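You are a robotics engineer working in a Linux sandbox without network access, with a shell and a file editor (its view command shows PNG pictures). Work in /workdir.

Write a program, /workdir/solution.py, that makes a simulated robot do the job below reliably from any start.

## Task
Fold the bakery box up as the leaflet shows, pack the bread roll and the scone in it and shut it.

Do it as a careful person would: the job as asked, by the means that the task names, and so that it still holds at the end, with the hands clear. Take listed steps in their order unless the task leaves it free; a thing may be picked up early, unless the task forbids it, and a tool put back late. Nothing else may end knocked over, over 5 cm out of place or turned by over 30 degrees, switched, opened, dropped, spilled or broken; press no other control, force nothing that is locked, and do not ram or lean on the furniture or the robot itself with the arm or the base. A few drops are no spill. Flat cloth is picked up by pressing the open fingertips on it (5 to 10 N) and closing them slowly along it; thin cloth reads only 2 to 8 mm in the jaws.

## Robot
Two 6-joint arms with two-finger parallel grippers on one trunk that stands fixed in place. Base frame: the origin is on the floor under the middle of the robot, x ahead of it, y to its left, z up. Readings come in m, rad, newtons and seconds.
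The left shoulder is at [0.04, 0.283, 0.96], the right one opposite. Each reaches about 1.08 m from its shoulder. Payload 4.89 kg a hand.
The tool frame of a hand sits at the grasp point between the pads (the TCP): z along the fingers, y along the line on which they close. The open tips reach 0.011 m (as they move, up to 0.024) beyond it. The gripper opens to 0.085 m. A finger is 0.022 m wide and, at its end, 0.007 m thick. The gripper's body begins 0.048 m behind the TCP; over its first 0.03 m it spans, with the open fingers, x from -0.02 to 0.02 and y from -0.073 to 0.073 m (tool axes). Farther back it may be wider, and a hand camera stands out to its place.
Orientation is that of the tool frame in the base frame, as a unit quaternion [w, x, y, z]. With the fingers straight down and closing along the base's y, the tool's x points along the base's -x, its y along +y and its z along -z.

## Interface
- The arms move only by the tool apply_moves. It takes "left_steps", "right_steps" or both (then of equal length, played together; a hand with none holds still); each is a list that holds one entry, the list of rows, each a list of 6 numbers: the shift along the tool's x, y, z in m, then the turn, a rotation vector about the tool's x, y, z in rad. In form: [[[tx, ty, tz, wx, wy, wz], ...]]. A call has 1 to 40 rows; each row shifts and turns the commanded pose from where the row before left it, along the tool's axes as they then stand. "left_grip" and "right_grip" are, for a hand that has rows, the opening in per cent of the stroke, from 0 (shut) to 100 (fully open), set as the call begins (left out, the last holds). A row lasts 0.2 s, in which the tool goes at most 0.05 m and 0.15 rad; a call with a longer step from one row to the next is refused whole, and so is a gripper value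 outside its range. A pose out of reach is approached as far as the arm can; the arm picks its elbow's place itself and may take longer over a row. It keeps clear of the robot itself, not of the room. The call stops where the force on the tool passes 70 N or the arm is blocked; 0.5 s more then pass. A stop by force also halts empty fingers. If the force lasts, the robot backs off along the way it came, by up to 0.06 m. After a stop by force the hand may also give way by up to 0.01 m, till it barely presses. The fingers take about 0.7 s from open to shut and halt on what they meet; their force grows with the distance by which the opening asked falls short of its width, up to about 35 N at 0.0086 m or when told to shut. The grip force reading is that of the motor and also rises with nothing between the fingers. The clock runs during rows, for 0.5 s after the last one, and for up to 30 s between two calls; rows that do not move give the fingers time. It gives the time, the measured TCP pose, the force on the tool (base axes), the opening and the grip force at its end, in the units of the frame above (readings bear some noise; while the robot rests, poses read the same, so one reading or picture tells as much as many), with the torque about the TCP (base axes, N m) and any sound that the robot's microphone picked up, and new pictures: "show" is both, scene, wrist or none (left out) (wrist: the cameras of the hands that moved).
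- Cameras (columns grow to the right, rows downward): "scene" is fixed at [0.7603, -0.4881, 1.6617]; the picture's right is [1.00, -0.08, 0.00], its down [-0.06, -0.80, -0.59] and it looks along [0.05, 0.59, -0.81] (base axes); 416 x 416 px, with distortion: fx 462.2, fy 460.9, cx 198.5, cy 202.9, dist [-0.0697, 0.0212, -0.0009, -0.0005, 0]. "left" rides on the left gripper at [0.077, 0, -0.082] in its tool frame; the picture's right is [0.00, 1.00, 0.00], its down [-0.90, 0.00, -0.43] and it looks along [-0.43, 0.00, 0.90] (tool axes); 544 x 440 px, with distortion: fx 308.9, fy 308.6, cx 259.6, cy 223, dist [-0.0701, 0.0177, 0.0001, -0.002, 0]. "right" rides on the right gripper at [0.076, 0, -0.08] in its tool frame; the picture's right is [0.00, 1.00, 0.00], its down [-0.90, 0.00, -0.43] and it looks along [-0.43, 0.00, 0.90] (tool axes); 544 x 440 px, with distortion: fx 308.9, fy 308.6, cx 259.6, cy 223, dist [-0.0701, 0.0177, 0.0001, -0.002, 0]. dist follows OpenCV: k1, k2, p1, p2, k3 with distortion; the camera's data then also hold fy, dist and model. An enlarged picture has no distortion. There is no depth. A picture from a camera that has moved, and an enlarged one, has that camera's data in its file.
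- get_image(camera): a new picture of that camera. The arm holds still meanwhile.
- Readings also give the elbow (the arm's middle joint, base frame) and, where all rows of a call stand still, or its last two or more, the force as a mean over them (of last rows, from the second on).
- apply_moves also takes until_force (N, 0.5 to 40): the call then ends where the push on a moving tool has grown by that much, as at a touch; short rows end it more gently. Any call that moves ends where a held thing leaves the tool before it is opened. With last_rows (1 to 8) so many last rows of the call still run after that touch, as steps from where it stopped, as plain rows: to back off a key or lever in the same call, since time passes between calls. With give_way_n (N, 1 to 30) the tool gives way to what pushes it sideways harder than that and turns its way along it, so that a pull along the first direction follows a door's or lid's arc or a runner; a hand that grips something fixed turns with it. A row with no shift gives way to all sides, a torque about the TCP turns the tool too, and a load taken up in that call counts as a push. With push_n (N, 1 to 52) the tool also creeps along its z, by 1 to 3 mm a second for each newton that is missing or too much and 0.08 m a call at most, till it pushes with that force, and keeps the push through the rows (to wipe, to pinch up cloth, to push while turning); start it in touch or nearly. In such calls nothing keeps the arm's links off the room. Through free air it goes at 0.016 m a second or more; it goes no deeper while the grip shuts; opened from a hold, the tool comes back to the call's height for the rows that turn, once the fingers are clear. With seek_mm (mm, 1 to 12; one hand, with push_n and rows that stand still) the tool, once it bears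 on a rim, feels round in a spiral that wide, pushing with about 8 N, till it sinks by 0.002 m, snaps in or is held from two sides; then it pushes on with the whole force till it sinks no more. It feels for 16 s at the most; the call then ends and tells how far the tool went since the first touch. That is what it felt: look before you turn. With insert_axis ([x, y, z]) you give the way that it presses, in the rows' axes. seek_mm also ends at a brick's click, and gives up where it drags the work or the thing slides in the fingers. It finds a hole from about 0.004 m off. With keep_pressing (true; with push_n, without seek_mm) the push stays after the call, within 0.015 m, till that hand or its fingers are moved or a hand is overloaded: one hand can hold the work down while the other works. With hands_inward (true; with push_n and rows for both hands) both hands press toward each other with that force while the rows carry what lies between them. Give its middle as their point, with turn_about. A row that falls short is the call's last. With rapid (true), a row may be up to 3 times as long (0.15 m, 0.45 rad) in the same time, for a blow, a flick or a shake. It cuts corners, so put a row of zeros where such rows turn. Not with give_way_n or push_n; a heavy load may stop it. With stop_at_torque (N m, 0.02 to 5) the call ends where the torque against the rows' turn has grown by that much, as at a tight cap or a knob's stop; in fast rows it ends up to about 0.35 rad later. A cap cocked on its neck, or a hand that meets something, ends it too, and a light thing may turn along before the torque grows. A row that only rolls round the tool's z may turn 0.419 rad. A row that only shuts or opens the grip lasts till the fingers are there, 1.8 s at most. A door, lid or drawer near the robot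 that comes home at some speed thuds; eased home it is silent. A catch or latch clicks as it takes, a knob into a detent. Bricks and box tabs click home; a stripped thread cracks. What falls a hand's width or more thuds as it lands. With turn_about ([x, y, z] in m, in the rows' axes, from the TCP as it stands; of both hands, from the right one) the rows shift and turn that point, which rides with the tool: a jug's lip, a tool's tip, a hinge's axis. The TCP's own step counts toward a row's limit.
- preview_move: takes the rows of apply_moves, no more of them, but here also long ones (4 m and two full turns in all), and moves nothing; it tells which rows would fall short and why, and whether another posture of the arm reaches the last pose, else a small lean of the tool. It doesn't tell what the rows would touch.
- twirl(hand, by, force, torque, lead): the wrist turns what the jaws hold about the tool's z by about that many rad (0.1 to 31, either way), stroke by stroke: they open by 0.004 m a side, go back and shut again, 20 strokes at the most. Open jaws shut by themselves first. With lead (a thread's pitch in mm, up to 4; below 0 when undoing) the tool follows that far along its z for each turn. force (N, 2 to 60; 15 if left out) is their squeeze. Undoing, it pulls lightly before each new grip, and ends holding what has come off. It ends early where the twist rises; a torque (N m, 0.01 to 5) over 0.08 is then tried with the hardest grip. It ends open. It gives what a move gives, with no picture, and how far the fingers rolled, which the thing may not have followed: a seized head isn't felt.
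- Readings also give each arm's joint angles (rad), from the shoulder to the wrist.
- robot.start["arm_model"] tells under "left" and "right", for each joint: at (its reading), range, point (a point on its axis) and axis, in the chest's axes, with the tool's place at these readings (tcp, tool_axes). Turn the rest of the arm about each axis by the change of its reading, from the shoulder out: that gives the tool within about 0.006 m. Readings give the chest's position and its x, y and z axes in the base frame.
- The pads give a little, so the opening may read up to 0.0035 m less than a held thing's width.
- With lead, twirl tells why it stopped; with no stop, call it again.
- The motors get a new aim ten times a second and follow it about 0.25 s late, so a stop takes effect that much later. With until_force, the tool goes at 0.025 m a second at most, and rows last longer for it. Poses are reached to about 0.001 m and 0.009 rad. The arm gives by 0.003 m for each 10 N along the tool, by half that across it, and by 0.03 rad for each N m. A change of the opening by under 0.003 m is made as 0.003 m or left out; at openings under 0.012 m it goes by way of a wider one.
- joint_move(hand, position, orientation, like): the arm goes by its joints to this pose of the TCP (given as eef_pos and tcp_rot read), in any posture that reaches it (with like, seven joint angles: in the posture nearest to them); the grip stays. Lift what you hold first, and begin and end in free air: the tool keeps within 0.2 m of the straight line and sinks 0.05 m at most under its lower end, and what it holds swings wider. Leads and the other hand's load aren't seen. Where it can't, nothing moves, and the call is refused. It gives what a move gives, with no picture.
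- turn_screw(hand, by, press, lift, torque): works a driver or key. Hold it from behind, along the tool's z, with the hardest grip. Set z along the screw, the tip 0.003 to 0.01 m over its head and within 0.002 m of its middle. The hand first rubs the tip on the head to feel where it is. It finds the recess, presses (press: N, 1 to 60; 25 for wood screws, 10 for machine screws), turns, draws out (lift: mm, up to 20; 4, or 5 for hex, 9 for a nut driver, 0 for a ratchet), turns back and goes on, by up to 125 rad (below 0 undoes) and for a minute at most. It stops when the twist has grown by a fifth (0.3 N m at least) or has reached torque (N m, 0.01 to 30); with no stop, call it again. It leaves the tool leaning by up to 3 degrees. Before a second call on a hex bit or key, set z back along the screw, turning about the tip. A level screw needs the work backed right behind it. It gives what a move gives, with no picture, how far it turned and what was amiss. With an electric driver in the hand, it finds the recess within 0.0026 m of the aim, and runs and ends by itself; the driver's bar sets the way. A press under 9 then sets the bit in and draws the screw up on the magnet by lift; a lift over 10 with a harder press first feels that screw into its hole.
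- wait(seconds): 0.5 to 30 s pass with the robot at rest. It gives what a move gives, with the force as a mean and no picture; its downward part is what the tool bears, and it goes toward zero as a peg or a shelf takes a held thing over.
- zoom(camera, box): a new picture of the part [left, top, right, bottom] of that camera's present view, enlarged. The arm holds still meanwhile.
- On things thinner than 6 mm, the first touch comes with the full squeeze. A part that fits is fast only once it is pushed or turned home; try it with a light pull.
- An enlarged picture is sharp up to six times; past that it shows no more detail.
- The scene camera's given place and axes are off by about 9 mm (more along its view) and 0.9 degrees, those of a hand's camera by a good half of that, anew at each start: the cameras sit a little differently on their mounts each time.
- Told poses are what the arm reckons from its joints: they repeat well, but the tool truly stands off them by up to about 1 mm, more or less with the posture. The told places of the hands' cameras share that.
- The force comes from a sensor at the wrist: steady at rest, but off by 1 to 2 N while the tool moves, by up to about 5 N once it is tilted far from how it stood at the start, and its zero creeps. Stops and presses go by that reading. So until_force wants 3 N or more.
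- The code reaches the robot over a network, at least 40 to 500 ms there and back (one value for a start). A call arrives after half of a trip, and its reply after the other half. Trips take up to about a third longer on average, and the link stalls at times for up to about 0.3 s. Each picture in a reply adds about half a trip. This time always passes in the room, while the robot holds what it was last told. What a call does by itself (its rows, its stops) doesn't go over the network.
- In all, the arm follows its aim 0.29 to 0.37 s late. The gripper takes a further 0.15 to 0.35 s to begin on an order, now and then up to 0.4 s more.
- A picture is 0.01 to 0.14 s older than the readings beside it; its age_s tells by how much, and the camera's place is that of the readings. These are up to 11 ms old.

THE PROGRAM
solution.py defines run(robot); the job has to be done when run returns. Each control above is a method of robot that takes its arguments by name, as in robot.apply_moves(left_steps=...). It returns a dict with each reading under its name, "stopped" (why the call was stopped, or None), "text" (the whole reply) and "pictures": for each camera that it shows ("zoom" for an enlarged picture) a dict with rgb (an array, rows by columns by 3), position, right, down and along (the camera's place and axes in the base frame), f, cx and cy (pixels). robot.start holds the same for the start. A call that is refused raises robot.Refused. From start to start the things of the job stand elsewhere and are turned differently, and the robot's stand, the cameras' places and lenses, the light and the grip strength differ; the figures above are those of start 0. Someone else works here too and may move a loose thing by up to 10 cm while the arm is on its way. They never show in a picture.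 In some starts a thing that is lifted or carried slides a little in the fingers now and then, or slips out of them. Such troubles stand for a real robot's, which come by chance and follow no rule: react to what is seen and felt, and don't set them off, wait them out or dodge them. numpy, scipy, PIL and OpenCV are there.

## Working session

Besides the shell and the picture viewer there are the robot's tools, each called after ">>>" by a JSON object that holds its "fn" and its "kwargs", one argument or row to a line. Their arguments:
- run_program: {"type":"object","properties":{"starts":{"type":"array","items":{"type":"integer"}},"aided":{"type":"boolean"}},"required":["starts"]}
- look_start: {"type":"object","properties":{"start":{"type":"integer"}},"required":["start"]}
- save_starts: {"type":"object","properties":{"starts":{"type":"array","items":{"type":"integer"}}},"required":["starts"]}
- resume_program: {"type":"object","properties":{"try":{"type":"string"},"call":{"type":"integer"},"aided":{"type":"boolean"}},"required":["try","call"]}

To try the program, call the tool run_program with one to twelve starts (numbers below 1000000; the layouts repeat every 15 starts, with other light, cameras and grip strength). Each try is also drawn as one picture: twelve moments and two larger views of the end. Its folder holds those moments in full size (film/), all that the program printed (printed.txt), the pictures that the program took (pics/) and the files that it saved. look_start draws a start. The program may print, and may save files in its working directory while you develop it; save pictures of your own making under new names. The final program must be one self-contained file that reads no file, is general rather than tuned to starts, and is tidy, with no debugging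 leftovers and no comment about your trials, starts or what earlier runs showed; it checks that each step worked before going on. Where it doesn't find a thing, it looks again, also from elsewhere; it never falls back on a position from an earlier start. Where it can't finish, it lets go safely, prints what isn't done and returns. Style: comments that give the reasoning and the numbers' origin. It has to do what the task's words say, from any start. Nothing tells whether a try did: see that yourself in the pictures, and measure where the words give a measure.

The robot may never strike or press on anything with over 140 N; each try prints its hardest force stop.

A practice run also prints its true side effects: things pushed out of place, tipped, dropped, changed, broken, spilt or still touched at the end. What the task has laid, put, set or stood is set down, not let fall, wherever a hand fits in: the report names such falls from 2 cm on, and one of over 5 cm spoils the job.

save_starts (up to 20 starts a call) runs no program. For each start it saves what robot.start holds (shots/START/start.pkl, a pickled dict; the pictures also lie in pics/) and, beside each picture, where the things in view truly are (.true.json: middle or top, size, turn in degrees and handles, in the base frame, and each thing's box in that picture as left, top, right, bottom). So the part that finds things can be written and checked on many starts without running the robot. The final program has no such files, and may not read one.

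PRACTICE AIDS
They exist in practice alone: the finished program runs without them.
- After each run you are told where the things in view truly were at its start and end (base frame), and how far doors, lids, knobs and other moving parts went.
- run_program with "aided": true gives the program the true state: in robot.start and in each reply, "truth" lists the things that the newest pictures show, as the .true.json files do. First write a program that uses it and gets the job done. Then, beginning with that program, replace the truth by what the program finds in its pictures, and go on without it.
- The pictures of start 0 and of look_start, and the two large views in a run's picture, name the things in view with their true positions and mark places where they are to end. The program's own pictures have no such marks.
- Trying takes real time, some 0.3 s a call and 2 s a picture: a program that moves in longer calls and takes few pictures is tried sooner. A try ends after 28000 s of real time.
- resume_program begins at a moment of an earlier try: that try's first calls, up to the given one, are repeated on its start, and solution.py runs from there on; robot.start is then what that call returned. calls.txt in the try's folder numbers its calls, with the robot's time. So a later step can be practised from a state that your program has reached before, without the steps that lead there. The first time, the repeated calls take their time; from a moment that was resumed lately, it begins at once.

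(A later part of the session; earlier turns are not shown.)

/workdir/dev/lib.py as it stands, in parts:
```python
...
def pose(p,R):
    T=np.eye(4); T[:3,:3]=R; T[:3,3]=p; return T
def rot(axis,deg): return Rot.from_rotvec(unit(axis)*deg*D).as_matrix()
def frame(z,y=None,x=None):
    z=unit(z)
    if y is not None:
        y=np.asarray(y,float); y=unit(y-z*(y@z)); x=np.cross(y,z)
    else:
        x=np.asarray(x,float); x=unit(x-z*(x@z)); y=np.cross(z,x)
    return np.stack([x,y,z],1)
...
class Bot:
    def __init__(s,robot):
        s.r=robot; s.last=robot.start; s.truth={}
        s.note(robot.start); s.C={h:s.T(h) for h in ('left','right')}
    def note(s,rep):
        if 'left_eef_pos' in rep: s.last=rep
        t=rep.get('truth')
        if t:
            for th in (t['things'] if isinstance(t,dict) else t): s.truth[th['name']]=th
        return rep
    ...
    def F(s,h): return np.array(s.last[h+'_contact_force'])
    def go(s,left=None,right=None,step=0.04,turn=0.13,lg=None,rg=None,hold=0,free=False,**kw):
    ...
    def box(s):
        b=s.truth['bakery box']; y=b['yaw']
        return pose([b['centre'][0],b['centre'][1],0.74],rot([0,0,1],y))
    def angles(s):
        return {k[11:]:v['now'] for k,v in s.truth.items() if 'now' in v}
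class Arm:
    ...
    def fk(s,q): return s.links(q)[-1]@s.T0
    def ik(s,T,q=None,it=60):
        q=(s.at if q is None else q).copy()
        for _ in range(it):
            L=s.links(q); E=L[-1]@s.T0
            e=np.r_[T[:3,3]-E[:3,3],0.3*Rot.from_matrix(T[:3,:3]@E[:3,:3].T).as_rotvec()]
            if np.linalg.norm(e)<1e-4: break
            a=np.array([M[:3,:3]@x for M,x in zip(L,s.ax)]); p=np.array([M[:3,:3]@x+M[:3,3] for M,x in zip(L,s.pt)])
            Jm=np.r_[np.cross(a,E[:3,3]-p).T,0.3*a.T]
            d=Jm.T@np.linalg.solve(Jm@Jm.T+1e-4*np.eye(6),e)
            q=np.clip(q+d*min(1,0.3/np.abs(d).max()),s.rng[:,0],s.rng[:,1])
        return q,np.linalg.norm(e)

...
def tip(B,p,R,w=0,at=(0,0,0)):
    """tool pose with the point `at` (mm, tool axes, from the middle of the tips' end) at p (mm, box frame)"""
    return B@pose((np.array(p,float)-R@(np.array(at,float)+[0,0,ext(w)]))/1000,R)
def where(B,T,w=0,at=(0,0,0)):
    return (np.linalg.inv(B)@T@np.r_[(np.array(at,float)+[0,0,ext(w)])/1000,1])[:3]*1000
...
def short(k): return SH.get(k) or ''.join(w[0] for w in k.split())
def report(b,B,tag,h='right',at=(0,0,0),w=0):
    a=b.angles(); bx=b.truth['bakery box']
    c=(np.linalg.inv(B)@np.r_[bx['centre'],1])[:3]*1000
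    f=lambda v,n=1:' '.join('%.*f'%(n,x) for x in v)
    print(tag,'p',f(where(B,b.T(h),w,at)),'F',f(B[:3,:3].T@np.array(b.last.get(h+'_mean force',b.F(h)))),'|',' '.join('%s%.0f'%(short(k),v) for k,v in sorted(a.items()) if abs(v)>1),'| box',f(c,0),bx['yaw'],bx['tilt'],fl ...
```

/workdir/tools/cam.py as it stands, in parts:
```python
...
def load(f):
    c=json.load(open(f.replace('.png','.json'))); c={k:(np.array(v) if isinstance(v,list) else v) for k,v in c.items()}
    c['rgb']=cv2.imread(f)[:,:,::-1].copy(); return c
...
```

>>> {"fn": "run_program", "kwargs": {
  "starts": [14],
  "aided": true
}}

```text
start 14: the program ran to its end; ended at 67 s after 22 calls; force stops 0; side effects: rollbox is still touched; picture: runs/010_start14/film.png
truly, at the start (base frame, m): bakery box middle [0.537, 0.013, 0.741], turned -83.0 degrees; bread roll middle [0.679, -0.282, 0.768], turned -90.0 degrees; bakery box inside top [0.541, 0.014, 0.742], turned -83.0 degrees; scone middle [0.679, -0.378, 0.768], turned -90.0 degrees; bakery box left wall top middle [0.521, 0.149, 0.741], turned to -0.0 degrees (shut 90.0, open 0.0); bakery box left outer wall middle [0.524, 0.12, 0.741], turned to -0.0 degrees (shut 90.0, open 0.0); bakery box left inner wall middle [0.517, 0.178, 0.741], turned to -0.0 degrees (shut 90.0, open 0.0); bakery box left back ear middle [0.601, 0.122, 0.741], turned to 0.0 degrees (shut 90.0, open 0.0); bakery box left front ear middle [0.45, 0.104, 0.741], turned to -0.0 degrees (shut 90.0, open 0.0); bakery box back wall middle [0.615, 0.022, 0.741], turned to -0.0 degrees (shut 90.0, open 0.0); bakery box left lid wing middle [0.681, 0.124, 0.741], turned to 0.0 degrees (shut 90.0, open 0.0); bakery box front wall middle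 [0.46, 0.004, 0.741], turned to 0.0 degrees (shut 90.0, open 0.0); bakery box lid middle [0.691, 0.032, 0.741], turned to -0.0 degrees (shut 90.0, open 0.0); bakery box right back ear middle [0.625, -0.078, 0.741], turned to 0.0 degrees (shut 90.0, open 0.0); bakery box right outer wall middle [0.55, -0.094, 0.741], turned to -0.0 degrees (shut 90.0, open 0.0); bakery box tuck flap middle [0.764, 0.041, 0.741], turned to -0.0 degrees (shut 90.0, open 0.0)
truly, at the end (base frame, m): bakery box middle [0.542, 0.014, 0.741], turned -83.0 degrees; bread roll middle [0.679, -0.282, 0.768], turned -90.0 degrees; bakery box inside top [0.546, 0.014, 0.742], turned -83.0 degrees; scone middle [0.679, -0.378, 0.768], turned -90.0 degrees; bakery box front wall middle [0.465, 0.004, 0.741], turned to 0.3 degrees (shut 90.0, open 0.0); bakery box back wall middle [0.62, 0.023, 0.741], turned to -0.0 degrees (shut 90.0, open 0.0); bakery box right outer wall middle [0.556, -0.094, 0.741], turned to 0.0 degrees (shut 90.0, open 0.0); bakery box left outer wall middle [0.529, 0.121, 0.741], turned to -0.0 degrees (shut 90.0, open 0.0); bakery box right front ear middle [0.479, -0.096, 0.741], turned to 0.0 degrees (shut 90.0, open 0.0); bakery box left front ear middle [0.454, 0.104, 0.741], turned to 0.0 degrees (shut 90.0, open 0.0); bakery box right back ear middle [0.631, -0.076, 0.741], turned to 0.0 degrees (shut 90.0, open 0.0); bakery box left back ear middle [0.605, 0.123, 0.741], turned to 0.0 degrees (shut 90.0, open 0.0); bakery box right wall top middle [0.56, -0.123, 0.741], turned to -0.0 degrees (shut 90.0, open 0.0); bakery box left wall top middle [0.525, 0.15, 0.741], turned to 0.0 degrees (shut 90.0, open 0.0); bakery box lid middle [0.696, 0.033, 0.741],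 turned to 0.0 degrees (shut 90.0, open 0.0); bakery box right inner wall middle [0.563, -0.151, 0.741], turned to 0.0 degrees (shut 90.0, open 0.0)
truly, parts that move: bakery box left wall top turns from 90 (shut) to 0 (open) degrees: -0 at the start, -0 to -0 on the way, 0 at the end; bakery box left outer wall turns from 90 (shut) to 0 (open) degrees: -0 at the start, -0 to -0 on the way, -0 at the end; bakery box left inner wall turns from 90 (shut) to 0 (open) degrees: -0 at the start, -0 to -0 on the way, -0 at the end; bakery box left back ear turns from 90 (shut) to 0 (open) degrees: 0 at the start, 0 to 0 on the way, 0 at the end; bakery box left front ear turns from 90 (shut) to 0 (open) degrees: -0 at the start, -0 to -0 on the way, 0 at the end; bakery box back wall turns from 90 (shut) to 0 (open) degrees: -0 at the start, -0 to -0 on the way, -0 at the end; bakery box left lid wing turns from 90 (shut) to 0 (open) degrees: 0 at the start, 0 to 0 on the way, 0 at the end; bakery box front wall turns from 90 (shut) to 0 (open) degrees: 0 at the start, 0 to 0.3 on the way, 0.3 at the end
hold p 0.5 -7.8 6.5 F -3.4 -5.3 20.3 |  | box 0 0 1 -83.0 0
table p 18.6 -111.9 -0.1 F -0.2 0.3 1.2 |  | box 0 1 1 -83.0 0
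near p 19.4 -106.1 -0.6 F 0.1 -0.8 -0.1 |  | box 0 1 1 -83.0 0
push p 19.1 -101.1 -0.2 F -0.1 -2.4 0.1 |  | box -1 4 1 -83.0 0
lift p 18.8 -88.1 7.9 F 0.0 -0.4 -0.3 |  | box -0 5 1 -83.0 0
lift p 18.9 -69.2 15.8 F -0.2 -0.1 -0.2 |  | box -0 5 1 -83.0 0
lift p 19.0 -52.5 23.9 F -0.0 -0.6 0.0 |  | box -0 5 1 -83.0 0
lift p 18.8 -37.1 31.8 F -0.3 -0.4 -0.3 |  | box -0 5 1 -83.0 0
y-80 p 18.9 -80.5 32.6 F -0.3 -0.3 0.4 |  | box -0 5 1 -83.0 0
y-70 p 19.4 -70.1 32.4 F 0.2 -0.9 0.1 |  | box -0 5 1 -83.0 0
y-60 p 19.0 -60.5 32.5 F -0.0 -0.7 -0.2 |  | box -0 5 1 -83.0 0
y-52 p 19.3 -52.3 32.4 F -0.4 -0.5 -0.1 |  | box -0 5 1 -83.0 0
  back p 18.9 -104.6 30.1 F 0.2 0.1 -0.1 |  | box -0 5 1 -83.0 0
y-45 p 10.5 -45.2 25.9 F -0.1 -0.4 0.0 |  | box -0 5 1 -83.0 0
  back p 10.2 -104.5 25.6 F -0.2 0.6 0.1 |  | box -0 5 1 -83.0 0
y-38 p 10.2 -37.8 25.7 F -0.2 -0.4 -0.1 |  | box -0 5 1 -83.0 0
  back p 10.3 -104.9 25.3 F 0.2 0.1 0.1 |  | box -0 5 1 -83.0 0
wait p 10.3 -104.9 25.3 F 0.3 0.3 -0.1 |  | box -0 5 1 -83.0 0
```

```bash
cd /workdir; cat >> dev/lib.py <<'E'
def both(b,B,tag,wl=0,wr=0,al=(0,0,0),ar=(0,0,0)):
    a=b.angles(); bx=b.truth['bakery box']
    c=(np.linalg.inv(B)@np.r_[bx['centre'],1])[:3]*1000
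    f=lambda v,n=1:' '.join('%.*f'%(n,x) for x in v)
    s=''
    for h,w,at in (('left',wl,al),('right',wr,ar)):
        s+=' %s %s F %s w%.0f'%(h[0].upper(),f(where(B,b.T(h),w,at)),f(B[:3,:3].T@np.array(b.last.get(h+'_mean force',b.F(h)))),b.last[h+'_gripper_width']*1000)
    print(tag,s,'|',' '.join('%s%.0f'%(short(k),v) for k,v in sorted(a.items()) if abs(v)>1),'| box',f(c,0),bx['yaw'],bx['tilt'],flush=True)
E
cat > dev/e4.py <<'E'
def run(robot):
    b=Bot(robot); B=b.box(); A=(-11,0,0)
    rep=lambda tag: both(b,B,tag,85,0,ar=A)
    Rh=frame([0,-0.5,-0.866],x=[0,1,0])
    Rp=frame([0,0,-1],x=[0,-1,0]); X=0
    b.go(left=tip(B,[0,-8,130],Rh,85),lg=100,free=True)
    b.go(left=tip(B,[0,-8,20],Rh,85),right=tip(B,[19,-112,20],Rp,at=A),rg=0,free=True,show='scene')
    b.go(left=tip(B,[0,-8,0],Rh,85),step=0.003,until_force=4,free=True); rep('touch')
    for i in range(3):
        T=b.C['left'].copy(); T[2,3]-=0.003; b.go(left=T,hold=3); rep('hold')
    b.note(robot.wait(seconds=5)); rep('wait')
    b.go(right=tip(B,[19,-112,-5],Rp,at=A),step=0.003,until_force=4,free=True); rep('table')
    z0=where(B,b.T('right'),0,A)[2]
    for y in (-105,-104,-103,-102,-101,-99,-97):
        b.go(right=tip(B,[19,y,z0+0.5],Rp,at=A),hold=3); rep('y')
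    b.note(robot.wait(seconds=5)); rep('wait')
    b.go(right=tip(B,[19,-130,30],Rp,at=A),hold=3); rep('y')
    for i in range(5):
        T=b.C['left'].copy(); T[:3,3]+=B[:3,1]*-0.003; b.go(left=T,hold=3); rep('drag')
E
cat dev/lib.py dev/e4.py > solution.py
```

```text
(no output)
```

>>> {"fn": "run_program", "kwargs": {
  "starts": [14],
  "aided": true
}}

```text
start 14: the program ran to its end; ended at 51 s after 22 calls; force stops 0; side effects: rollbox is still touched; picture: runs/011_start14/film.png
truly, at the start (base frame, m): bakery box middle [0.537, 0.013, 0.741], turned -83.0 degrees; bread roll middle [0.679, -0.282, 0.768], turned -90.0 degrees; bakery box inside top [0.541, 0.014, 0.742], turned -83.0 degrees; scone middle [0.679, -0.378, 0.768], turned -90.0 degrees; bakery box left wall top middle [0.521, 0.149, 0.741], turned to -0.0 degrees (shut 90.0, open 0.0); bakery box left outer wall middle [0.524, 0.12, 0.741], turned to -0.0 degrees (shut 90.0, open 0.0); bakery box left inner wall middle [0.517, 0.178, 0.741], turned to -0.0 degrees (shut 90.0, open 0.0); bakery box left back ear middle [0.601, 0.122, 0.741], turned to 0.0 degrees (shut 90.0, open 0.0); bakery box left front ear middle [0.45, 0.104, 0.741], turned to -0.0 degrees (shut 90.0, open 0.0); bakery box back wall middle [0.615, 0.022, 0.741], turned to -0.0 degrees (shut 90.0, open 0.0); bakery box left lid wing middle [0.681, 0.124, 0.741], turned to 0.0 degrees (shut 90.0, open 0.0); bakery box front wall middle [0.46, 0.004, 0.741], turned to 0.0 degrees (shut 90.0, open 0.0); bakery box lid middle [0.691, 0.032, 0.741], turned to -0.0 degrees (shut 90.0, open 0.0); bakery box right back ear middle [0.625, -0.078, 0.741], turned to 0.0 degrees (shut 90.0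, open 0.0); bakery box right outer wall middle [0.55, -0.094, 0.741], turned to -0.0 degrees (shut 90.0, open 0.0); bakery box tuck flap middle [0.764, 0.041, 0.741], turned to -0.0 degrees (shut 90.0, open 0.0)
truly, at the end (base frame, m): bakery box middle [0.532, 0.013, 0.741], turned -81.0 degrees; bread roll middle [0.679, -0.282, 0.768], turned -90.0 degrees; bakery box inside top [0.536, 0.014, 0.742], turned -81.0 degrees; scone middle [0.679, -0.378, 0.768], turned -90.0 degrees; bakery box front wall middle [0.456, 0.001, 0.741], turned to 0.1 degrees (shut 90.0, open 0.0); bakery box back wall middle [0.609, 0.026, 0.741], turned to -0.0 degrees (shut 90.0, open 0.0); bakery box right outer wall middle [0.55, -0.093, 0.741], turned to 0.0 degrees (shut 90.0, open 0.0); bakery box left outer wall middle [0.514, 0.12, 0.741], turned to 0.0 degrees (shut 90.0, open 0.0); bakery box right front ear middle [0.473, -0.098, 0.741], turned to 0.0 degrees (shut 90.0, open 0.0); bakery box left front ear middle [0.44, 0.1, 0.741], turned to 0.0 degrees (shut 90.0, open 0.0); bakery box right back ear middle [0.624, -0.073, 0.741], turned to 0.0 degrees (shut 90.0, open 0.0); bakery box left back ear middle [0.591, 0.125, 0.741], turned to 0.0 degrees (shut 90.0, open 0.0); bakery box right wall top middle [0.555, -0.122, 0.741], turned to -0.0 degrees (shut 90.0, open 0.0); bakery box left wall top middle [0.51, 0.149, 0.741], turned to -0.0 degrees (shut 90.0, open 0.0); bakery box right inner wall middle [0.559, -0.15, 0.741], turned to -0.0 degrees (shut 90.0, open 0.0); bakery box left inner wall middle [0.505, 0.177, 0.741], turned to -0.0 degrees (shut 90.0, open 0.0)
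truly, parts that move: bakery box left wall top turns from 90 (shut) to 0 (open) degrees: -0 at the start, -0 to -0 on the way, -0 at the end; bakery box left outer wall turns from 90 (shut) to 0 (open) degrees: -0 at the start, -0 to -0 on the way, 0 at the end; bakery box left inner wall turns from 90 (shut) to 0 (open) degrees: -0 at the start, -0 to -0 on the way, -0 at the end; bakery box left back ear turns from 90 (shut) to 0 (open) degrees: 0 at the start, 0 to 0 on the way, 0 at the end; bakery box left front ear turns from 90 (shut) to 0 (open) degrees: -0 at the start, -0 to -0 on the way, 0 at the end; bakery box back wall turns from 90 (shut) to 0 (open) degrees: -0 at the start, -0 to -0 on the way, -0 at the end; bakery box left lid wing turns from 90 (shut) to 0 (open) degrees: 0 at the start, 0 to 0 on the way, 0 at the end; bakery box front wall turns from 90 (shut) to 0 (open) degrees: 0 at the start, 0 to 0.1 on the way, 0.1 at the end
touch  L -0.1 -7.9 7.1 F -0.5 -0.0 1.6 w85 R 19.0 -112.2 20.3 F 0.3 0.3 0.2 w0 |  | box 0 0 1 -83.0 0
hold  L 0.0 -8.0 6.7 F -1.4 -1.8 8.1 w85 R 18.9 -112.4 20.3 F 0.4 0.4 0.2 w0 |  | box 0 0 1 -83.0 0
hold  L 0.2 -7.9 6.7 F -2.6 -4.0 16.7 w86 R 18.9 -112.5 20.4 F 0.4 0.4 0.2 w0 |  | box 0 1 1 -83.0 0
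hold  L 0.3 -7.9 6.6 F -3.4 -5.6 22.9 w86 R 18.9 -112.6 20.5 F 0.4 0.3 0.1 w0 |  | box 0 1 1 -83.0 0
wait  L 0.3 -7.8 6.6 F -3.4 -5.5 23.1 w86 R 18.9 -112.6 20.5 F 0.4 0.3 0.2 w0 |  | box 0 1 1 -83.0 0
table  L 0.4 -7.6 7.1 F -0.4 -0.2 2.9 w85 R 18.7 -112.0 -0.3 F -0.1 0.8 1.5 w0 |  | box 0 1 1 -83.0 0
y  L 0.4 -7.6 7.1 F -0.6 -0.9 4.1 w85 R 19.4 -104.8 -0.3 F -0.0 0.0 -0.3 w0 |  | box 0 1 1 -83.0 0
y  L 0.4 -7.4 7.1 F -0.5 -0.3 4.0 w85 R 19.2 -104.2 -0.3 F -0.2 -1.4 -0.1 w0 |  | box 0 1 1 -83.0 0
y  L 0.1 -7.3 7.2 F -0.7 0.6 3.9 w85 R 19.4 -103.2 -0.2 F -0.2 -2.3 0.1 w0 |  | box 0 2 1 -83.0 0
y  L 0.1 -7.2 7.2 F -0.7 1.0 3.9 w85 R 19.2 -101.8 -0.2 F 0.2 -2.9 0.2 w0 |  | box -1 3 1 -82.0 0
y  L 0.1 -7.2 7.2 F -0.6 1.1 4.1 w85 R 19.4 -101.3 0.1 F -0.3 -2.4 0.1 w0 |  | box -1 3 1 -82.0 0
y  L 0.1 -7.2 7.2 F -0.8 1.2 4.2 w85 R 18.9 -98.7 0.2 F 0.1 -2.6 0.2 w0 |  | box -1 6 1 -81.0 0
y  L 0.2 -7.3 7.2 F -0.6 1.1 4.2 w85 R 19.0 -96.8 0.3 F 0.2 -2.7 0.1 w0 |  | box -1 7 1 -81.0 0
wait  L 0.2 -7.3 7.2 F -0.6 1.1 4.1 w85 R 19.0 -96.8 0.3 F 0.2 -2.7 0.1 w0 |  | box -1 7 1 -81.0 0
y  L 0.2 -7.5 7.2 F -0.6 0.6 4.3 w85 R 19.5 -129.3 29.5 F 0.1 0.0 -0.1 w0 |  | box -1 7 1 -81.0 0
drag  L 0.4 -9.5 6.8 F -0.8 1.3 4.3 w85 R 19.5 -129.2 29.5 F 0.1 0.5 -0.3 w0 |  | box -1 5 1 -81.0 0
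drag  L 0.4 -13.3 7.1 F -0.6 1.8 5.1 w85 R 19.5 -129.2 29.5 F 0.1 0.6 -0.3 w0 |  | box -1 2 1 -81.0 0
drag  L -0.0 -15.8 7.0 F -0.6 1.7 4.9 w85 R 19.5 -129.2 29.5 F 0.1 0.6 -0.3 w0 |  | box -1 0 1 -81.0 0
drag  L 0.0 -19.4 7.0 F -0.7 1.6 4.3 w85 R 19.5 -129.2 29.5 F 0.1 0.6 -0.3 w0 |  | box -1 -3 1 -81.0 0
drag  L 0.3 -21.8 7.0 F -0.7 1.3 4.1 w85 R 19.5 -129.2 29.5 F 0.1 0.6 -0.3 w0 |  | box -1 -5 1 -81.0 0
```

```bash
cd /workdir
cat > dev/e3.py <<'E'
def run(robot):
    b=Bot(robot); B=b.box(); A=(-11,0,0)
    rep=lambda tag: both(b,B,tag,85,0,ar=A)
    Rh=frame([0,-0.5,-0.866],x=[0,1,0])
    Rp=frame([0,0,-1],x=[0,-1,0]); X=0
    b.go(left=tip(B,[8,-8,130],Rh,85),lg=100,free=True)
    b.go(left=tip(B,[8,-8,20],Rh,85),right=tip(B,[19,-112,20],Rp,at=A),rg=0,free=True,show='scene')
    b.go(right=tip(B,[19,-112,-5],Rp,at=A),step=0.003,until_force=4,free=True)
    z0=where(B,b.T('right'),0,A)[2]
    b.go(left=tip(B,[8,-8,0],Rh,85),step=0.003,until_force=4,free=True)
    T=b.C['left'].copy(); T[2,3]-=0.008; b.go(left=T,hold=3); rep('hold')
    b.go(right=tip(B,[19,-106,z0+0.5],Rp,at=A),hold=3); rep('near')
    b.go(right=b.C['right'],hold=8,push_n=6,insert_axis=[-1,0,0]); rep('push')
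    for i in range(4):
        T=b.T('right'); T[2,3]+=0.008
        b.go(right=T,step=0.001,push_n=6,insert_axis=[-1,0,0],free=True,hold=2,show='wrist'); rep('lift')
    b.C['right']=b.T('right')
    for y in (-80,-70,-60,-52):
        b.go(right=tip(B,[19,y,32],Rp,at=A),step=0.003,hold=3); rep('y%d'%y)
    b.go(right=tip(B,[19,-105,30],Rp,at=A),step=0.01,hold=3); rep('  back')
    for y in (-45,-38):
        b.go(right=tip(B,[10,y,25],Rp,at=A),step=0.01,hold=3); rep('y%d'%y)
        b.go(right=tip(B,[10,-105,25],Rp,at=A),step=0.01,hold=3); rep('  back')
    robot.zoom(camera='scene', box=[35,130,215,310])
    b.note(robot.wait(seconds=10)); rep('wait')
E
cat dev/lib.py dev/e3.py > solution.py
```

```text
(no output)
```

>>> {"fn": "run_program", "kwargs": {
  "starts": [14],
  "aided": true
}}

```text
start 14: the program ran to its end; ended at 67 s after 22 calls; force stops 0; side effects: rollbox is still touched; picture: runs/012_start14/film.png
truly, at the start (base frame, m): bakery box middle [0.537, 0.013, 0.741], turned -83.0 degrees; bread roll middle [0.679, -0.282, 0.768], turned -90.0 degrees; bakery box inside top [0.541, 0.014, 0.742], turned -83.0 degrees; scone middle [0.679, -0.378, 0.768], turned -90.0 degrees; bakery box left wall top middle [0.521, 0.149, 0.741], turned to -0.0 degrees (shut 90.0, open 0.0); bakery box left outer wall middle [0.524, 0.12, 0.741], turned to -0.0 degrees (shut 90.0, open 0.0); bakery box left inner wall middle [0.517, 0.178, 0.741], turned to -0.0 degrees (shut 90.0, open 0.0); bakery box left back ear middle [0.601, 0.122, 0.741], turned to 0.0 degrees (shut 90.0, open 0.0); bakery box left front ear middle [0.45, 0.104, 0.741], turned to -0.0 degrees (shut 90.0, open 0.0); bakery box back wall middle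 [0.615, 0.022, 0.741], turned to -0.0 degrees (shut 90.0, open 0.0); bakery box left lid wing middle [0.681, 0.124, 0.741], turned to 0.0 degrees (shut 90.0, open 0.0); bakery box front wall middle [0.46, 0.004, 0.741], turned to 0.0 degrees (shut 90.0, open 0.0); bakery box lid middle [0.691, 0.032, 0.741], turned to -0.0 degrees (shut 90.0, open 0.0); bakery box right back ear middle [0.625, -0.078, 0.741], turned to 0.0 degrees (shut 90.0, open 0.0); bakery box right outer wall middle [0.55, -0.094, 0.741], turned to -0.0 degrees (shut 90.0, open 0.0); bakery box tuck flap middle [0.764, 0.041, 0.741], turned to -0.0 degrees (shut 90.0, open 0.0)
truly, at the end (base frame, m): bakery box middle [0.539, 0.013, 0.741], turned -83.0 degrees; bread roll middle [0.679, -0.282, 0.768], turned -90.0 degrees; bakery box inside top [0.543, 0.013, 0.742], turned -83.0 degrees; scone middle [0.679, -0.378, 0.768], turned -90.0 degrees; bakery box front wall middle [0.462, 0.003, 0.741], turned to 0.1 degrees (shut 90.0, open 0.0); bakery box back wall middle [0.616, 0.023, 0.741], turned to 0.0 degrees (shut 90.0, open 0.0); bakery box right outer wall middle [0.552, -0.094, 0.741], turned to 0.0 degrees (shut 90.0, open 0.0); bakery box right front ear middle [0.476, -0.096, 0.741], turned to 0.0 degrees (shut 90.0, open 0.0); bakery box left outer wall middle [0.526, 0.12, 0.741], turned to 0.0 degrees (shut 90.0, open 0.0); bakery box right back ear middle [0.627, -0.077, 0.741], turned to 0.0 degrees (shut 90.0, open 0.0); bakery box left front ear middle [0.451, 0.103, 0.741], turned to 0.0 degrees (shut 90.0, open 0.0); bakery box right wall top middle [0.556, -0.123, 0.741], turned to -0.0 degrees (shut 90.0, open 0.0); bakery box left back ear middle [0.602, 0.122,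 0.741], turned to 0.0 degrees (shut 90.0, open 0.0); bakery box left wall top middle [0.522, 0.149, 0.741], turned to -0.0 degrees (shut 90.0, open 0.0); bakery box right inner wall middle [0.559, -0.152, 0.741], turned to -0.0 degrees (shut 90.0, open 0.0); bakery box lid middle [0.693, 0.032, 0.741], turned to -0.0 degrees (shut 90.0, open 0.0)
truly, parts that move: bakery box left wall top turns from 90 (shut) to 0 (open) degrees: -0 at the start, -0 to -0 on the way, -0 at the end; bakery box left outer wall turns from 90 (shut) to 0 (open) degrees: -0 at the start, -0 to -0 on the way, 0 at the end; bakery box left inner wall turns from 90 (shut) to 0 (open) degrees: -0 at the start, -0 to -0 on the way, -0 at the end; bakery box left back ear turns from 90 (shut) to 0 (open) degrees: 0 at the start, 0 to 0 on the way, 0 at the end; bakery box left front ear turns from 90 (shut) to 0 (open) degrees: -0 at the start, -0 to -0 on the way, 0 at the end; bakery box back wall turns from 90 (shut) to 0 (open) degrees: -0 at the start, -0 to -0 on the way, 0 at the end; bakery box left lid wing turns from 90 (shut) to 0 (open) degrees: 0 at the start, 0 to 0 on the way, 0 at the end; bakery box front wall turns from 90 (shut) to 0 (open) degrees: 0 at the start, 0 to 0.1 on the way, 0.1 at the end
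hold  L 8.1 -7.8 6.5 F -3.9 -5.7 21.3 w86 R 18.3 -112.1 -0.2 F -0.5 -0.4 0.5 w0 |  | box 0 0 1 -83.0 0
near  L 8.2 -7.9 6.5 F -4.0 -6.0 22.4 w86 R 18.8 -106.1 0.4 F -0.0 -0.5 -0.2 w0 |  | box 0 0 1 -83.0 0
push  L 9.1 -6.6 6.6 F -2.1 -3.8 21.2 w86 R 19.3 -103.5 -0.2 F 0.1 -4.1 0.6 w0 |  | box 0 2 1 -83.0 0
lift  L 9.1 -6.4 6.6 F -1.4 -2.8 20.7 w86 R 19.0 -101.0 8.6 F 0.2 -3.3 -0.3 w0 |  | box 0 2 1 -83.0 0
lift  L 9.1 -6.4 6.6 F -1.3 -2.8 20.7 w86 R 18.9 -83.0 16.7 F -0.2 -0.1 -0.1 w0 |  | box 0 2 1 -83.0 0
lift  L 9.1 -6.4 6.6 F -1.3 -2.8 20.7 w86 R 19.1 -65.1 24.9 F -0.1 -0.5 0.1 w0 |  | box 0 2 1 -83.0 0
lift  L 9.1 -6.3 6.6 F -1.2 -2.7 20.7 w86 R 18.8 -47.5 32.6 F -0.4 -0.3 -0.2 w0 |  | box 0 2 1 -83.0 0
y-80  L 9.1 -6.3 6.6 F -1.2 -2.7 20.7 w86 R 19.1 -81.0 32.0 F -0.0 0.5 0.4 w0 |  | box 0 2 1 -83.0 0
y-70  L 9.1 -6.3 6.6 F -1.1 -2.6 20.6 w86 R 18.5 -71.2 31.8 F -0.2 -0.7 0.1 w0 |  | box 0 2 1 -83.0 0
y-60  L 9.1 -6.3 6.6 F -1.1 -2.6 20.7 w86 R 19.1 -61.0 32.2 F -0.3 -0.5 0.2 w0 |  | box 0 2 1 -83.0 0
y-52  L 9.1 -6.3 6.6 F -1.1 -2.5 20.6 w86 R 18.8 -52.7 32.6 F 0.1 -0.7 -0.1 w0 |  | box 0 2 1 -83.0 0
  back  L 9.1 -6.3 6.6 F -1.1 -2.5 20.7 w86 R 18.8 -105.4 30.3 F -0.1 0.2 0.1 w0 |  | box 0 2 1 -83.0 0
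y-45  L 9.2 -6.3 6.6 F -1.0 -2.5 20.7 w86 R 10.2 -45.6 25.2 F 0.1 -0.1 -0.1 w0 |  | box 0 2 1 -83.0 0
  back  L 9.2 -6.2 6.6 F -1.0 -2.4 20.7 w86 R 10.2 -105.6 25.5 F -0.2 -0.0 0.1 w0 |  | box 0 2 1 -83.0 0
y-38  L 9.2 -6.2 6.6 F -1.0 -2.4 20.7 w86 R 10.1 -38.4 25.1 F 0.2 -0.3 -0.2 w0 |  | box 0 2 1 -83.0 0
  back  L 9.2 -6.2 6.6 F -1.0 -2.3 20.6 w86 R 10.4 -105.9 25.5 F -0.1 0.0 -0.1 w0 |  | box 0 2 1 -83.0 0
wait  L 9.2 -6.2 6.6 F -1.0 -2.3 20.6 w86 R 10.4 -105.9 25.5 F -0.1 0.1 -0.3 w0 |  | box 0 2 1 -83.0 0
```

```bash
cd /workdir; R=runs/012_start14; head -12 $R/calls.txt | cut -c1-200; ls $R/pics/*.png | tr '\n' ' '; python3 - <<'E'
from PIL import Image
import glob
fs=sorted(glob.glob('/workdir/runs/012_start14/pics/*right.png'))[1:3]+sorted(glob.glob('/workdir/runs/007_start14/pics/*right.png'))[1:2]
W=Image.new('RGB',(1500,500))
for i,f in enumerate(fs): W.paste(Image.open(f).crop((160,190,360,390)).resize((500,500),Image.LANCZOS),(500*i,0))
W.save('/tmp/a.png')
E
```

```text
1 5.6 s apply_moves
2 9.0 s apply_moves
3 11.7 s apply_moves
4 13.7 s apply_moves
5 15.3 s apply_moves
6 16.9 s apply_moves
7 19.6 s apply_moves
8 22.6 s apply_moves
9 25.6 s apply_moves
10 28.7 s apply_moves
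11 31.8 s apply_moves
12 35.5 s apply_moves
runs/012_start14/pics/000_left.png runs/012_start14/pics/000_right.png runs/012_start14/pics/000_scene.png runs/012_start14/pics/003_scene.png runs/012_start14/pics/010_right.png runs/012_start14/pics/012_right.png runs/012_start14/pics/013_right.png runs/012_start14/pics/015_right.png runs/012_start14/pics/029_zoom.png 
```

View /tmp/a.png

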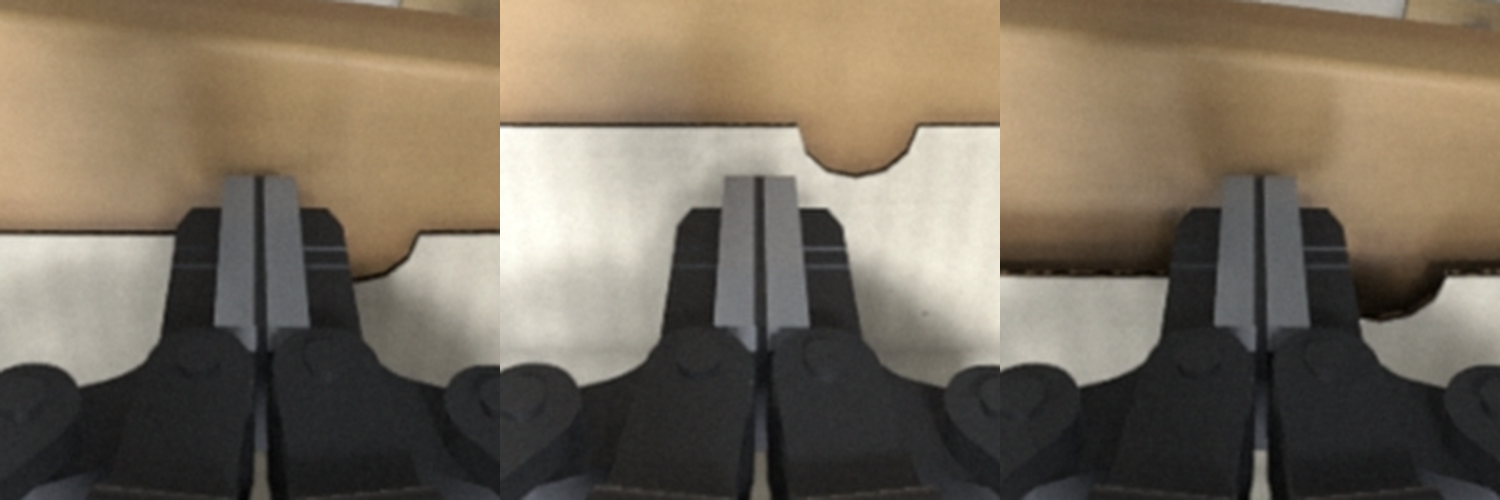

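```bash
cd /workdir; cat > dev/e5.py <<'E'
def run(robot):
    b=Bot(robot); B=b.box(); A=(-11,0,0)
    Rh=frame([0,-0.5,-0.866],x=[0,1,0])
    Rp=frame([0,0,-1],x=[0,-1,0])
    b.go(left=tip(B,[8,-8,130],Rh,85),lg=100,free=True)
    b.go(left=tip(B,[8,-8,20],Rh,85),right=tip(B,[19,-112,20],Rp,at=A),rg=0,free=True,show='scene')
    b.go(right=tip(B,[19,-112,-5],Rp,at=A),step=0.003,until_force=4,free=True)
    z0=where(B,b.T('right'),0,A)[2]
    b.go(left=tip(B,[8,-8,0],Rh,85),step=0.003,until_force=4,free=True)
    T=b.C['left'].copy(); T[2,3]-=0.012; b.go(left=T,hold=3); both(b,B,'hold',85,0,ar=A)
    rep=lambda tag: report(b,B,tag,'right',A)
    for y in (-106,-103,-101,-100):
        b.go(right=tip(B,[19,y,z0+0.3],Rp,at=A),hold=3,step=0.002); rep('in')
    both(b,B,'hold',85,0,ar=A)
    for z in (0.8,1.3,1.8,2.5,3.5,5,7,10,14,20):
        b.go(right=tip(B,[19,-100+54-np.sqrt(54**2-z*z),z0+z],Rp,at=A),hold=3,step=0.001); rep('up')
E
cat dev/lib.py dev/e5.py > solution.py
```

```text
(no output)
```

>>> {"fn": "run_program", "kwargs": {
  "starts": [14],
  "aided": true
}}

```text
start 14: the program ran to its end; ended at 42 s after 19 calls; force stops 0; side effects: rollbox is still touched; picture: runs/013_start14/film.png
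truly, at the start (base frame, m): bakery box middle [0.537, 0.013, 0.741], turned -83.0 degrees; bread roll middle [0.679, -0.282, 0.768], turned -90.0 degrees; bakery box inside top [0.541, 0.014, 0.742], turned -83.0 degrees; scone middle [0.679, -0.378, 0.768], turned -90.0 degrees; bakery box left wall top middle [0.521, 0.149, 0.741], turned to -0.0 degrees (shut 90.0, open 0.0); bakery box left outer wall middle [0.524, 0.12, 0.741], turned to -0.0 degrees (shut 90.0, open 0.0); bakery box left inner wall middle [0.517, 0.178, 0.741], turned to -0.0 degrees (shut 90.0, open 0.0); bakery box left back ear middle [0.601, 0.122, 0.741], turned to 0.0 degrees (shut 90.0, open 0.0); bakery box left front ear middle [0.45, 0.104, 0.741], turned to -0.0 degrees (shut 90.0, open 0.0); bakery box back wall middle [0.615, 0.022, 0.741], turned to -0.0 degrees (shut 90.0, open 0.0); bakery box left lid wing middle [0.681, 0.124, 0.741], turned to 0.0 degrees (shut 90.0, open 0.0); bakery box front wall middle [0.46, 0.004, 0.741], turned to 0.0 degrees (shut 90.0, open 0.0); bakery box lid middle [0.691, 0.032, 0.741], turned to -0.0 degrees (shut 90.0, open 0.0); bakery box right back ear middle [0.625, -0.078, 0.741], turned to 0.0 degrees (shut 90.0, open 0.0); bakery box right outer wall middle [0.55, -0.094, 0.741], turned to -0.0 degrees (shut 90.0, open 0.0); bakery box tuck flap middle [0.764, 0.041, 0.741], turned to -0.0 degrees (shut 90.0, open 0.0)
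truly, at the end (base frame, m): bakery box middle [0.538, 0.013, 0.741], turned -83.0 degrees; bread roll middle [0.679, -0.282, 0.768], turned -90.0 degrees; bakery box inside top [0.542, 0.014, 0.742], turned -83.0 degrees; scone middle [0.679, -0.378, 0.768], turned -90.0 degrees; bakery box front wall middle [0.461, 0.004, 0.741], turned to 0.0 degrees (shut 90.0, open 0.0); bakery box back wall middle [0.616, 0.023, 0.741], turned to 0.0 degrees (shut 90.0, open 0.0); bakery box right front ear middle [0.475, -0.096, 0.741], turned to 0.0 degrees (shut 90.0, open 0.0); bakery box right outer wall middle [0.552, -0.094, 0.741], turned to 0.0 degrees (shut 90.0, open 0.0); bakery box left outer wall middle [0.525, 0.12, 0.741], turned to 0.0 degrees (shut 90.0, open 0.0); bakery box right back ear middle [0.627, -0.077, 0.741], turned to 0.0 degrees (shut 90.0, open 0.0); bakery box right wall top middle [0.555, -0.123, 0.741], turned to -0.0 degrees (shut 90.0, open 0.0); bakery box left front ear middle [0.45, 0.103, 0.741], turned to 0.0 degrees (shut 90.0, open 0.0); bakery box left back ear middle [0.602, 0.122, 0.741], turned to 0.0 degrees (shut 90.0, open 0.0); bakery box left wall top middle [0.522, 0.149, 0.741], turned to -0.0 degrees (shut 90.0, open 0.0); bakery box right inner wall middle [0.559, -0.152, 0.741], turned to -0.0 degrees (shut 90.0, open 0.0); bakery box lid middle [0.692, 0.032, 0.741], turned to -0.0 degrees (shut 90.0, open 0.0)
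truly, parts that move: bakery box left wall top turns from 90 (shut) to 0 (open) degrees: -0 at the start, -0 to -0 on the way, -0 at the end; bakery box left outer wall turns from 90 (shut) to 0 (open) degrees: -0 at the start, -0 to -0 on the way, 0 at the end; bakery box left inner wall turns from 90 (shut) to 0 (open) degrees: -0 at the start, -0 to -0 on the way, -0 at the end; bakery box left back ear turns from 90 (shut) to 0 (open) degrees: 0 at the start, 0 to 0 on the way, 0 at the end; bakery box left front ear turns from 90 (shut) to 0 (open) degrees: -0 at the start, -0 to -0 on the way, 0 at the end; bakery box back wall turns from 90 (shut) to 0 (open) degrees: -0 at the start, -0 to -0 on the way, 0 at the end; bakery box left lid wing turns from 90 (shut) to 0 (open) degrees: 0 at the start, 0 to 0 on the way, 0 at the end; bakery box front wall turns from 90 (shut) to 0 (open) degrees: 0 at the start, 0 to 6.4 on the way, 0 at the end
hold  L 8.5 -7.5 6.4 F -2.1 -5.5 29.9 w86 R 19.5 -112.1 0.0 F 0.1 -0.6 0.5 w0 |  | box 0 0 1 -83.0 0
in p 19.2 -106.4 -0.3 F -0.3 -0.4 -0.1 |  | box 0 0 1 -83.0 0
in p 18.9 -104.6 0.2 F -0.2 -3.2 0.6 |  | box 0 1 1 -83.0 0
in p 19.0 -104.5 0.1 F -0.0 -6.5 1.1 |  | box 0 1 1 -83.0 0
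in p 19.0 -104.5 0.0 F 0.3 -9.1 1.9 |  | box 0 1 1 -83.0 0
hold  L 8.6 -7.3 6.4 F -1.8 -5.0 30.9 w86 R 19.0 -104.5 0.0 F 0.3 -9.1 1.9 w0 |  | box 0 1 1 -83.0 0
up p 19.0 -104.4 0.0 F 0.3 -9.0 1.9 |  | box 0 1 1 -83.0 0
up p 18.9 -104.1 0.1 F 0.2 -8.6 0.2 |  | box 0 1 1 -83.0 0
up p 19.0 -103.9 0.4 F 0.2 -8.6 0.2 |  | box 0 1 1 -83.0 0
up p 19.1 -103.9 1.6 F 0.2 -8.9 0.3 | F2 | box 0 1 1 -83.0 0
up p 19.1 -103.9 1.6 F 0.3 -8.8 0.3 | F2 | box 0 1 1 -83.0 0
up p 19.1 -103.7 3.3 F 0.3 -8.8 -0.5 | F4 | box 0 1 1 -83.0 0
up p 19.0 -103.2 6.0 F 0.3 -7.8 -0.4 | F6 | box 0 1 1 -83.0 0
up p 18.9 -99.2 10.7 F -0.3 -1.2 -0.3 |  | box 0 1 1 -83.0 0
up p 18.7 -98.6 13.9 F -0.1 -0.2 -0.0 |  | box 0 1 1 -83.0 0
up p 18.5 -96.9 20.2 F -0.5 -0.5 -0.4 |  | box 0 1 1 -83.0 0
```

```bash
cd /workdir
cat >> dev/lib.py <<'E'
def press(b,h,T,mm=8,force=4):
    """touch down at T (a pose a little below the surface), then preload"""
    b.go(**{h:T},step=0.003,until_force=force,free=True)
    P=b.C[h].copy(); P[2,3]-=mm/1000; b.go(**{h:P},hold=1)
def up(b,h,mm,**kw):
    P=b.T(h); P[2,3]+=mm/1000; return b.go(**{h:P},**kw)
E
cat > dev/e6.py <<'E'
def run(robot):
    b=Bot(robot); B=b.box(); A=(11,0,0)
    Rd=frame([0,0,-1],x=[0,1,0])
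    Rh=frame([0,-0.7,-0.7],x=[0,1,1])
    Rh=frame([0,-0.6,-0.8],x=[0,1,0])
    b.go(left=tip(B,[0,0,130],Rd,85),lg=100,free=True)
    b.go(left=tip(B,[0,0,10],Rd,85),free=True,hold=3); both(b,B,'zero',85)
    press(b,'left',tip(B,[0,0,-3],Rd,85),4); both(b,B,'press',85)
    B2=pose([0.402+0.058,0.013,0.74],rot([0,0,1],-91))
    b.go(left=B2@np.linalg.inv(B)@b.C['left'],step=0.005,turn=0.02,hold=3); both(b,B2,'dragged',85)
    up(b,'left',20,show='scene'); B=b.box()
    Rp=frame([0,0.7,-0.7],x=[0,0,1])
    b.go(left=tip(B,[0,-5,20],Rh,85),right=tip(B,[25,-150,100],Rp,at=A),rg=0,free=True)
    press(b,'left',tip(B,[0,-5,0],Rh,85),8)
    arc=lambda a,r=40: tip(B,[25,-51-r*np.cos(a*D),r*np.sin(a*D)],Rp,at=A)
    b.go(right=[tip(B,[25,-125,0],Rp,at=A),tip(B,[25,-100,-25],Rp,at=A)],hold=3,free=True,show='both')
    rep=lambda tag: report(b,B,tag,'right',A)
    rep('zero')
    a0=-25
    for a1 in (0,25,55,75,90,105,120):
        b.go(right=[arc(a) for a in np.linspace(a0,a1,8)],hold=3,step=0.01); rep('at %d'%a1)
        a0=max(-25,a1-75)
        b.go(right=[arc(a) for a in np.linspace(a1,a0,8)],hold=3,step=0.01); rep('   back')
    b.note(robot.wait(seconds=20)); rep('wait')
    robot.get_image(camera='scene')
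E
cat dev/lib.py dev/e6.py > solution.py
python3 - <<'E'
import pickle
exec(open('/workdir/dev/lib.py').read())
s=pickle.load(open('/workdir/shots/14/start.pkl','rb'))
A={h:Arm(s,h) for h in ('left','right')}
B=pose([0.46,0.013,0.74],rot([0,0,1],-91))
print(A['left'].ik(tip(B,[0,-5,20],frame([0,-0.6,-0.8],x=[0,1,0]),85)))
print(A['left'].ik(tip(B,[0,-5,20],frame([0,0,-1],x=[0,1,0]),85)))
print(A['right'].ik(tip(B,[25,-125,0],frame([0,0.7,-0.7],x=[0,0,1]),0)))
print(A['right'].ik(tip(B,[25,-125,0],frame([0,0.7,-0.7],x=[0,0,-1]),0)))
E
```

```text
(array([0.4453, 0.7459, 1.5274, 1.6745, 1.3191, 3.0543]), np.float64(0.13113755931998777))
(array([0.5614, 0.5317, 1.9648, 2.4966, 1.5706, 3.0543]), np.float64(0.18937782620662616))
(array([ 1.0416,  0.7346,  2.341 ,  3.5311,  2.2352, -2.2421]), np.float64(5.052774760557557e-07))
(array([1.0416, 0.7346, 2.3409, 3.531 , 2.2352, 0.8995]), np.float64(3.5331835411457848e-06))
```

```bash
cd /workdir; python3 - <<'E'
s=open('/workdir/dev/lib.py').read()
s=s.replace("q=np.clip(q+d*min(1,0.3/np.abs(d).max()),s.rng[:,0],s.rng[:,1])","q=q+d*min(1,0.3/np.abs(d).max()); q[:5]=np.clip(q[:5],s.rng[:5,0],s.rng[:5,1]); q[5]=(q[5]+np.pi)%(2*np.pi)-np.pi")
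s=s.replace("s.note(robot.start); s.C=","s.arm={h:Arm(robot.start,h) for h in ('left','right')} if 'arm_model' in robot.start else None\n        s.note(robot.start); s.C=")
s+='''
def travel(b,left=None,right=None,**kw):
    """free move; position along a line, wrist roll the way that the joint's range allows"""
    out={}
    for h,T in (('left',left),('right',right)):
        if T is None: continue
        A=b.arm[h]; q0=np.array(b.last[h+'_joint angles'])[Arm.J]; q1,e=A.ik(T,q0)
        if e>1e-3 or abs(q1[5])>3.04: print('   travel: bad ik',h,q1,e)
        T0=b.T(h); n=8
        out[h]=[pose(T0[:3,3]+(T[:3,3]-T0[:3,3])*k/n,A.fk(q0+(q1-q0)*k/n)[:3,:3]) for k in range(1,n)]+[T]
    return b.go(free=True,**out,**kw)
'''
open('/workdir/dev/lib.py','w').write(s)
s=open('/workdir/dev/e6.py').read()
s=s.replace("b.go(left=tip(B,[0,0,130],Rd,85),lg=100,free=True)","travel(b,left=tip(B,[0,0,130],Rd,85),lg=100)")
s=s.replace("b.go(left=tip(B,[0,-5,20],Rh,85),right=tip(B,[25,-150,100],Rp,at=A),rg=0,free=True)","travel(b,left=tip(B,[0,-5,20],Rh,85),right=tip(B,[25,-150,100],Rp,at=A),rg=0)")
open('/workdir/dev/e6.py','w').write(s)
E
cat dev/lib.py dev/e6.py > solution.py
```

```text
(no output)
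```

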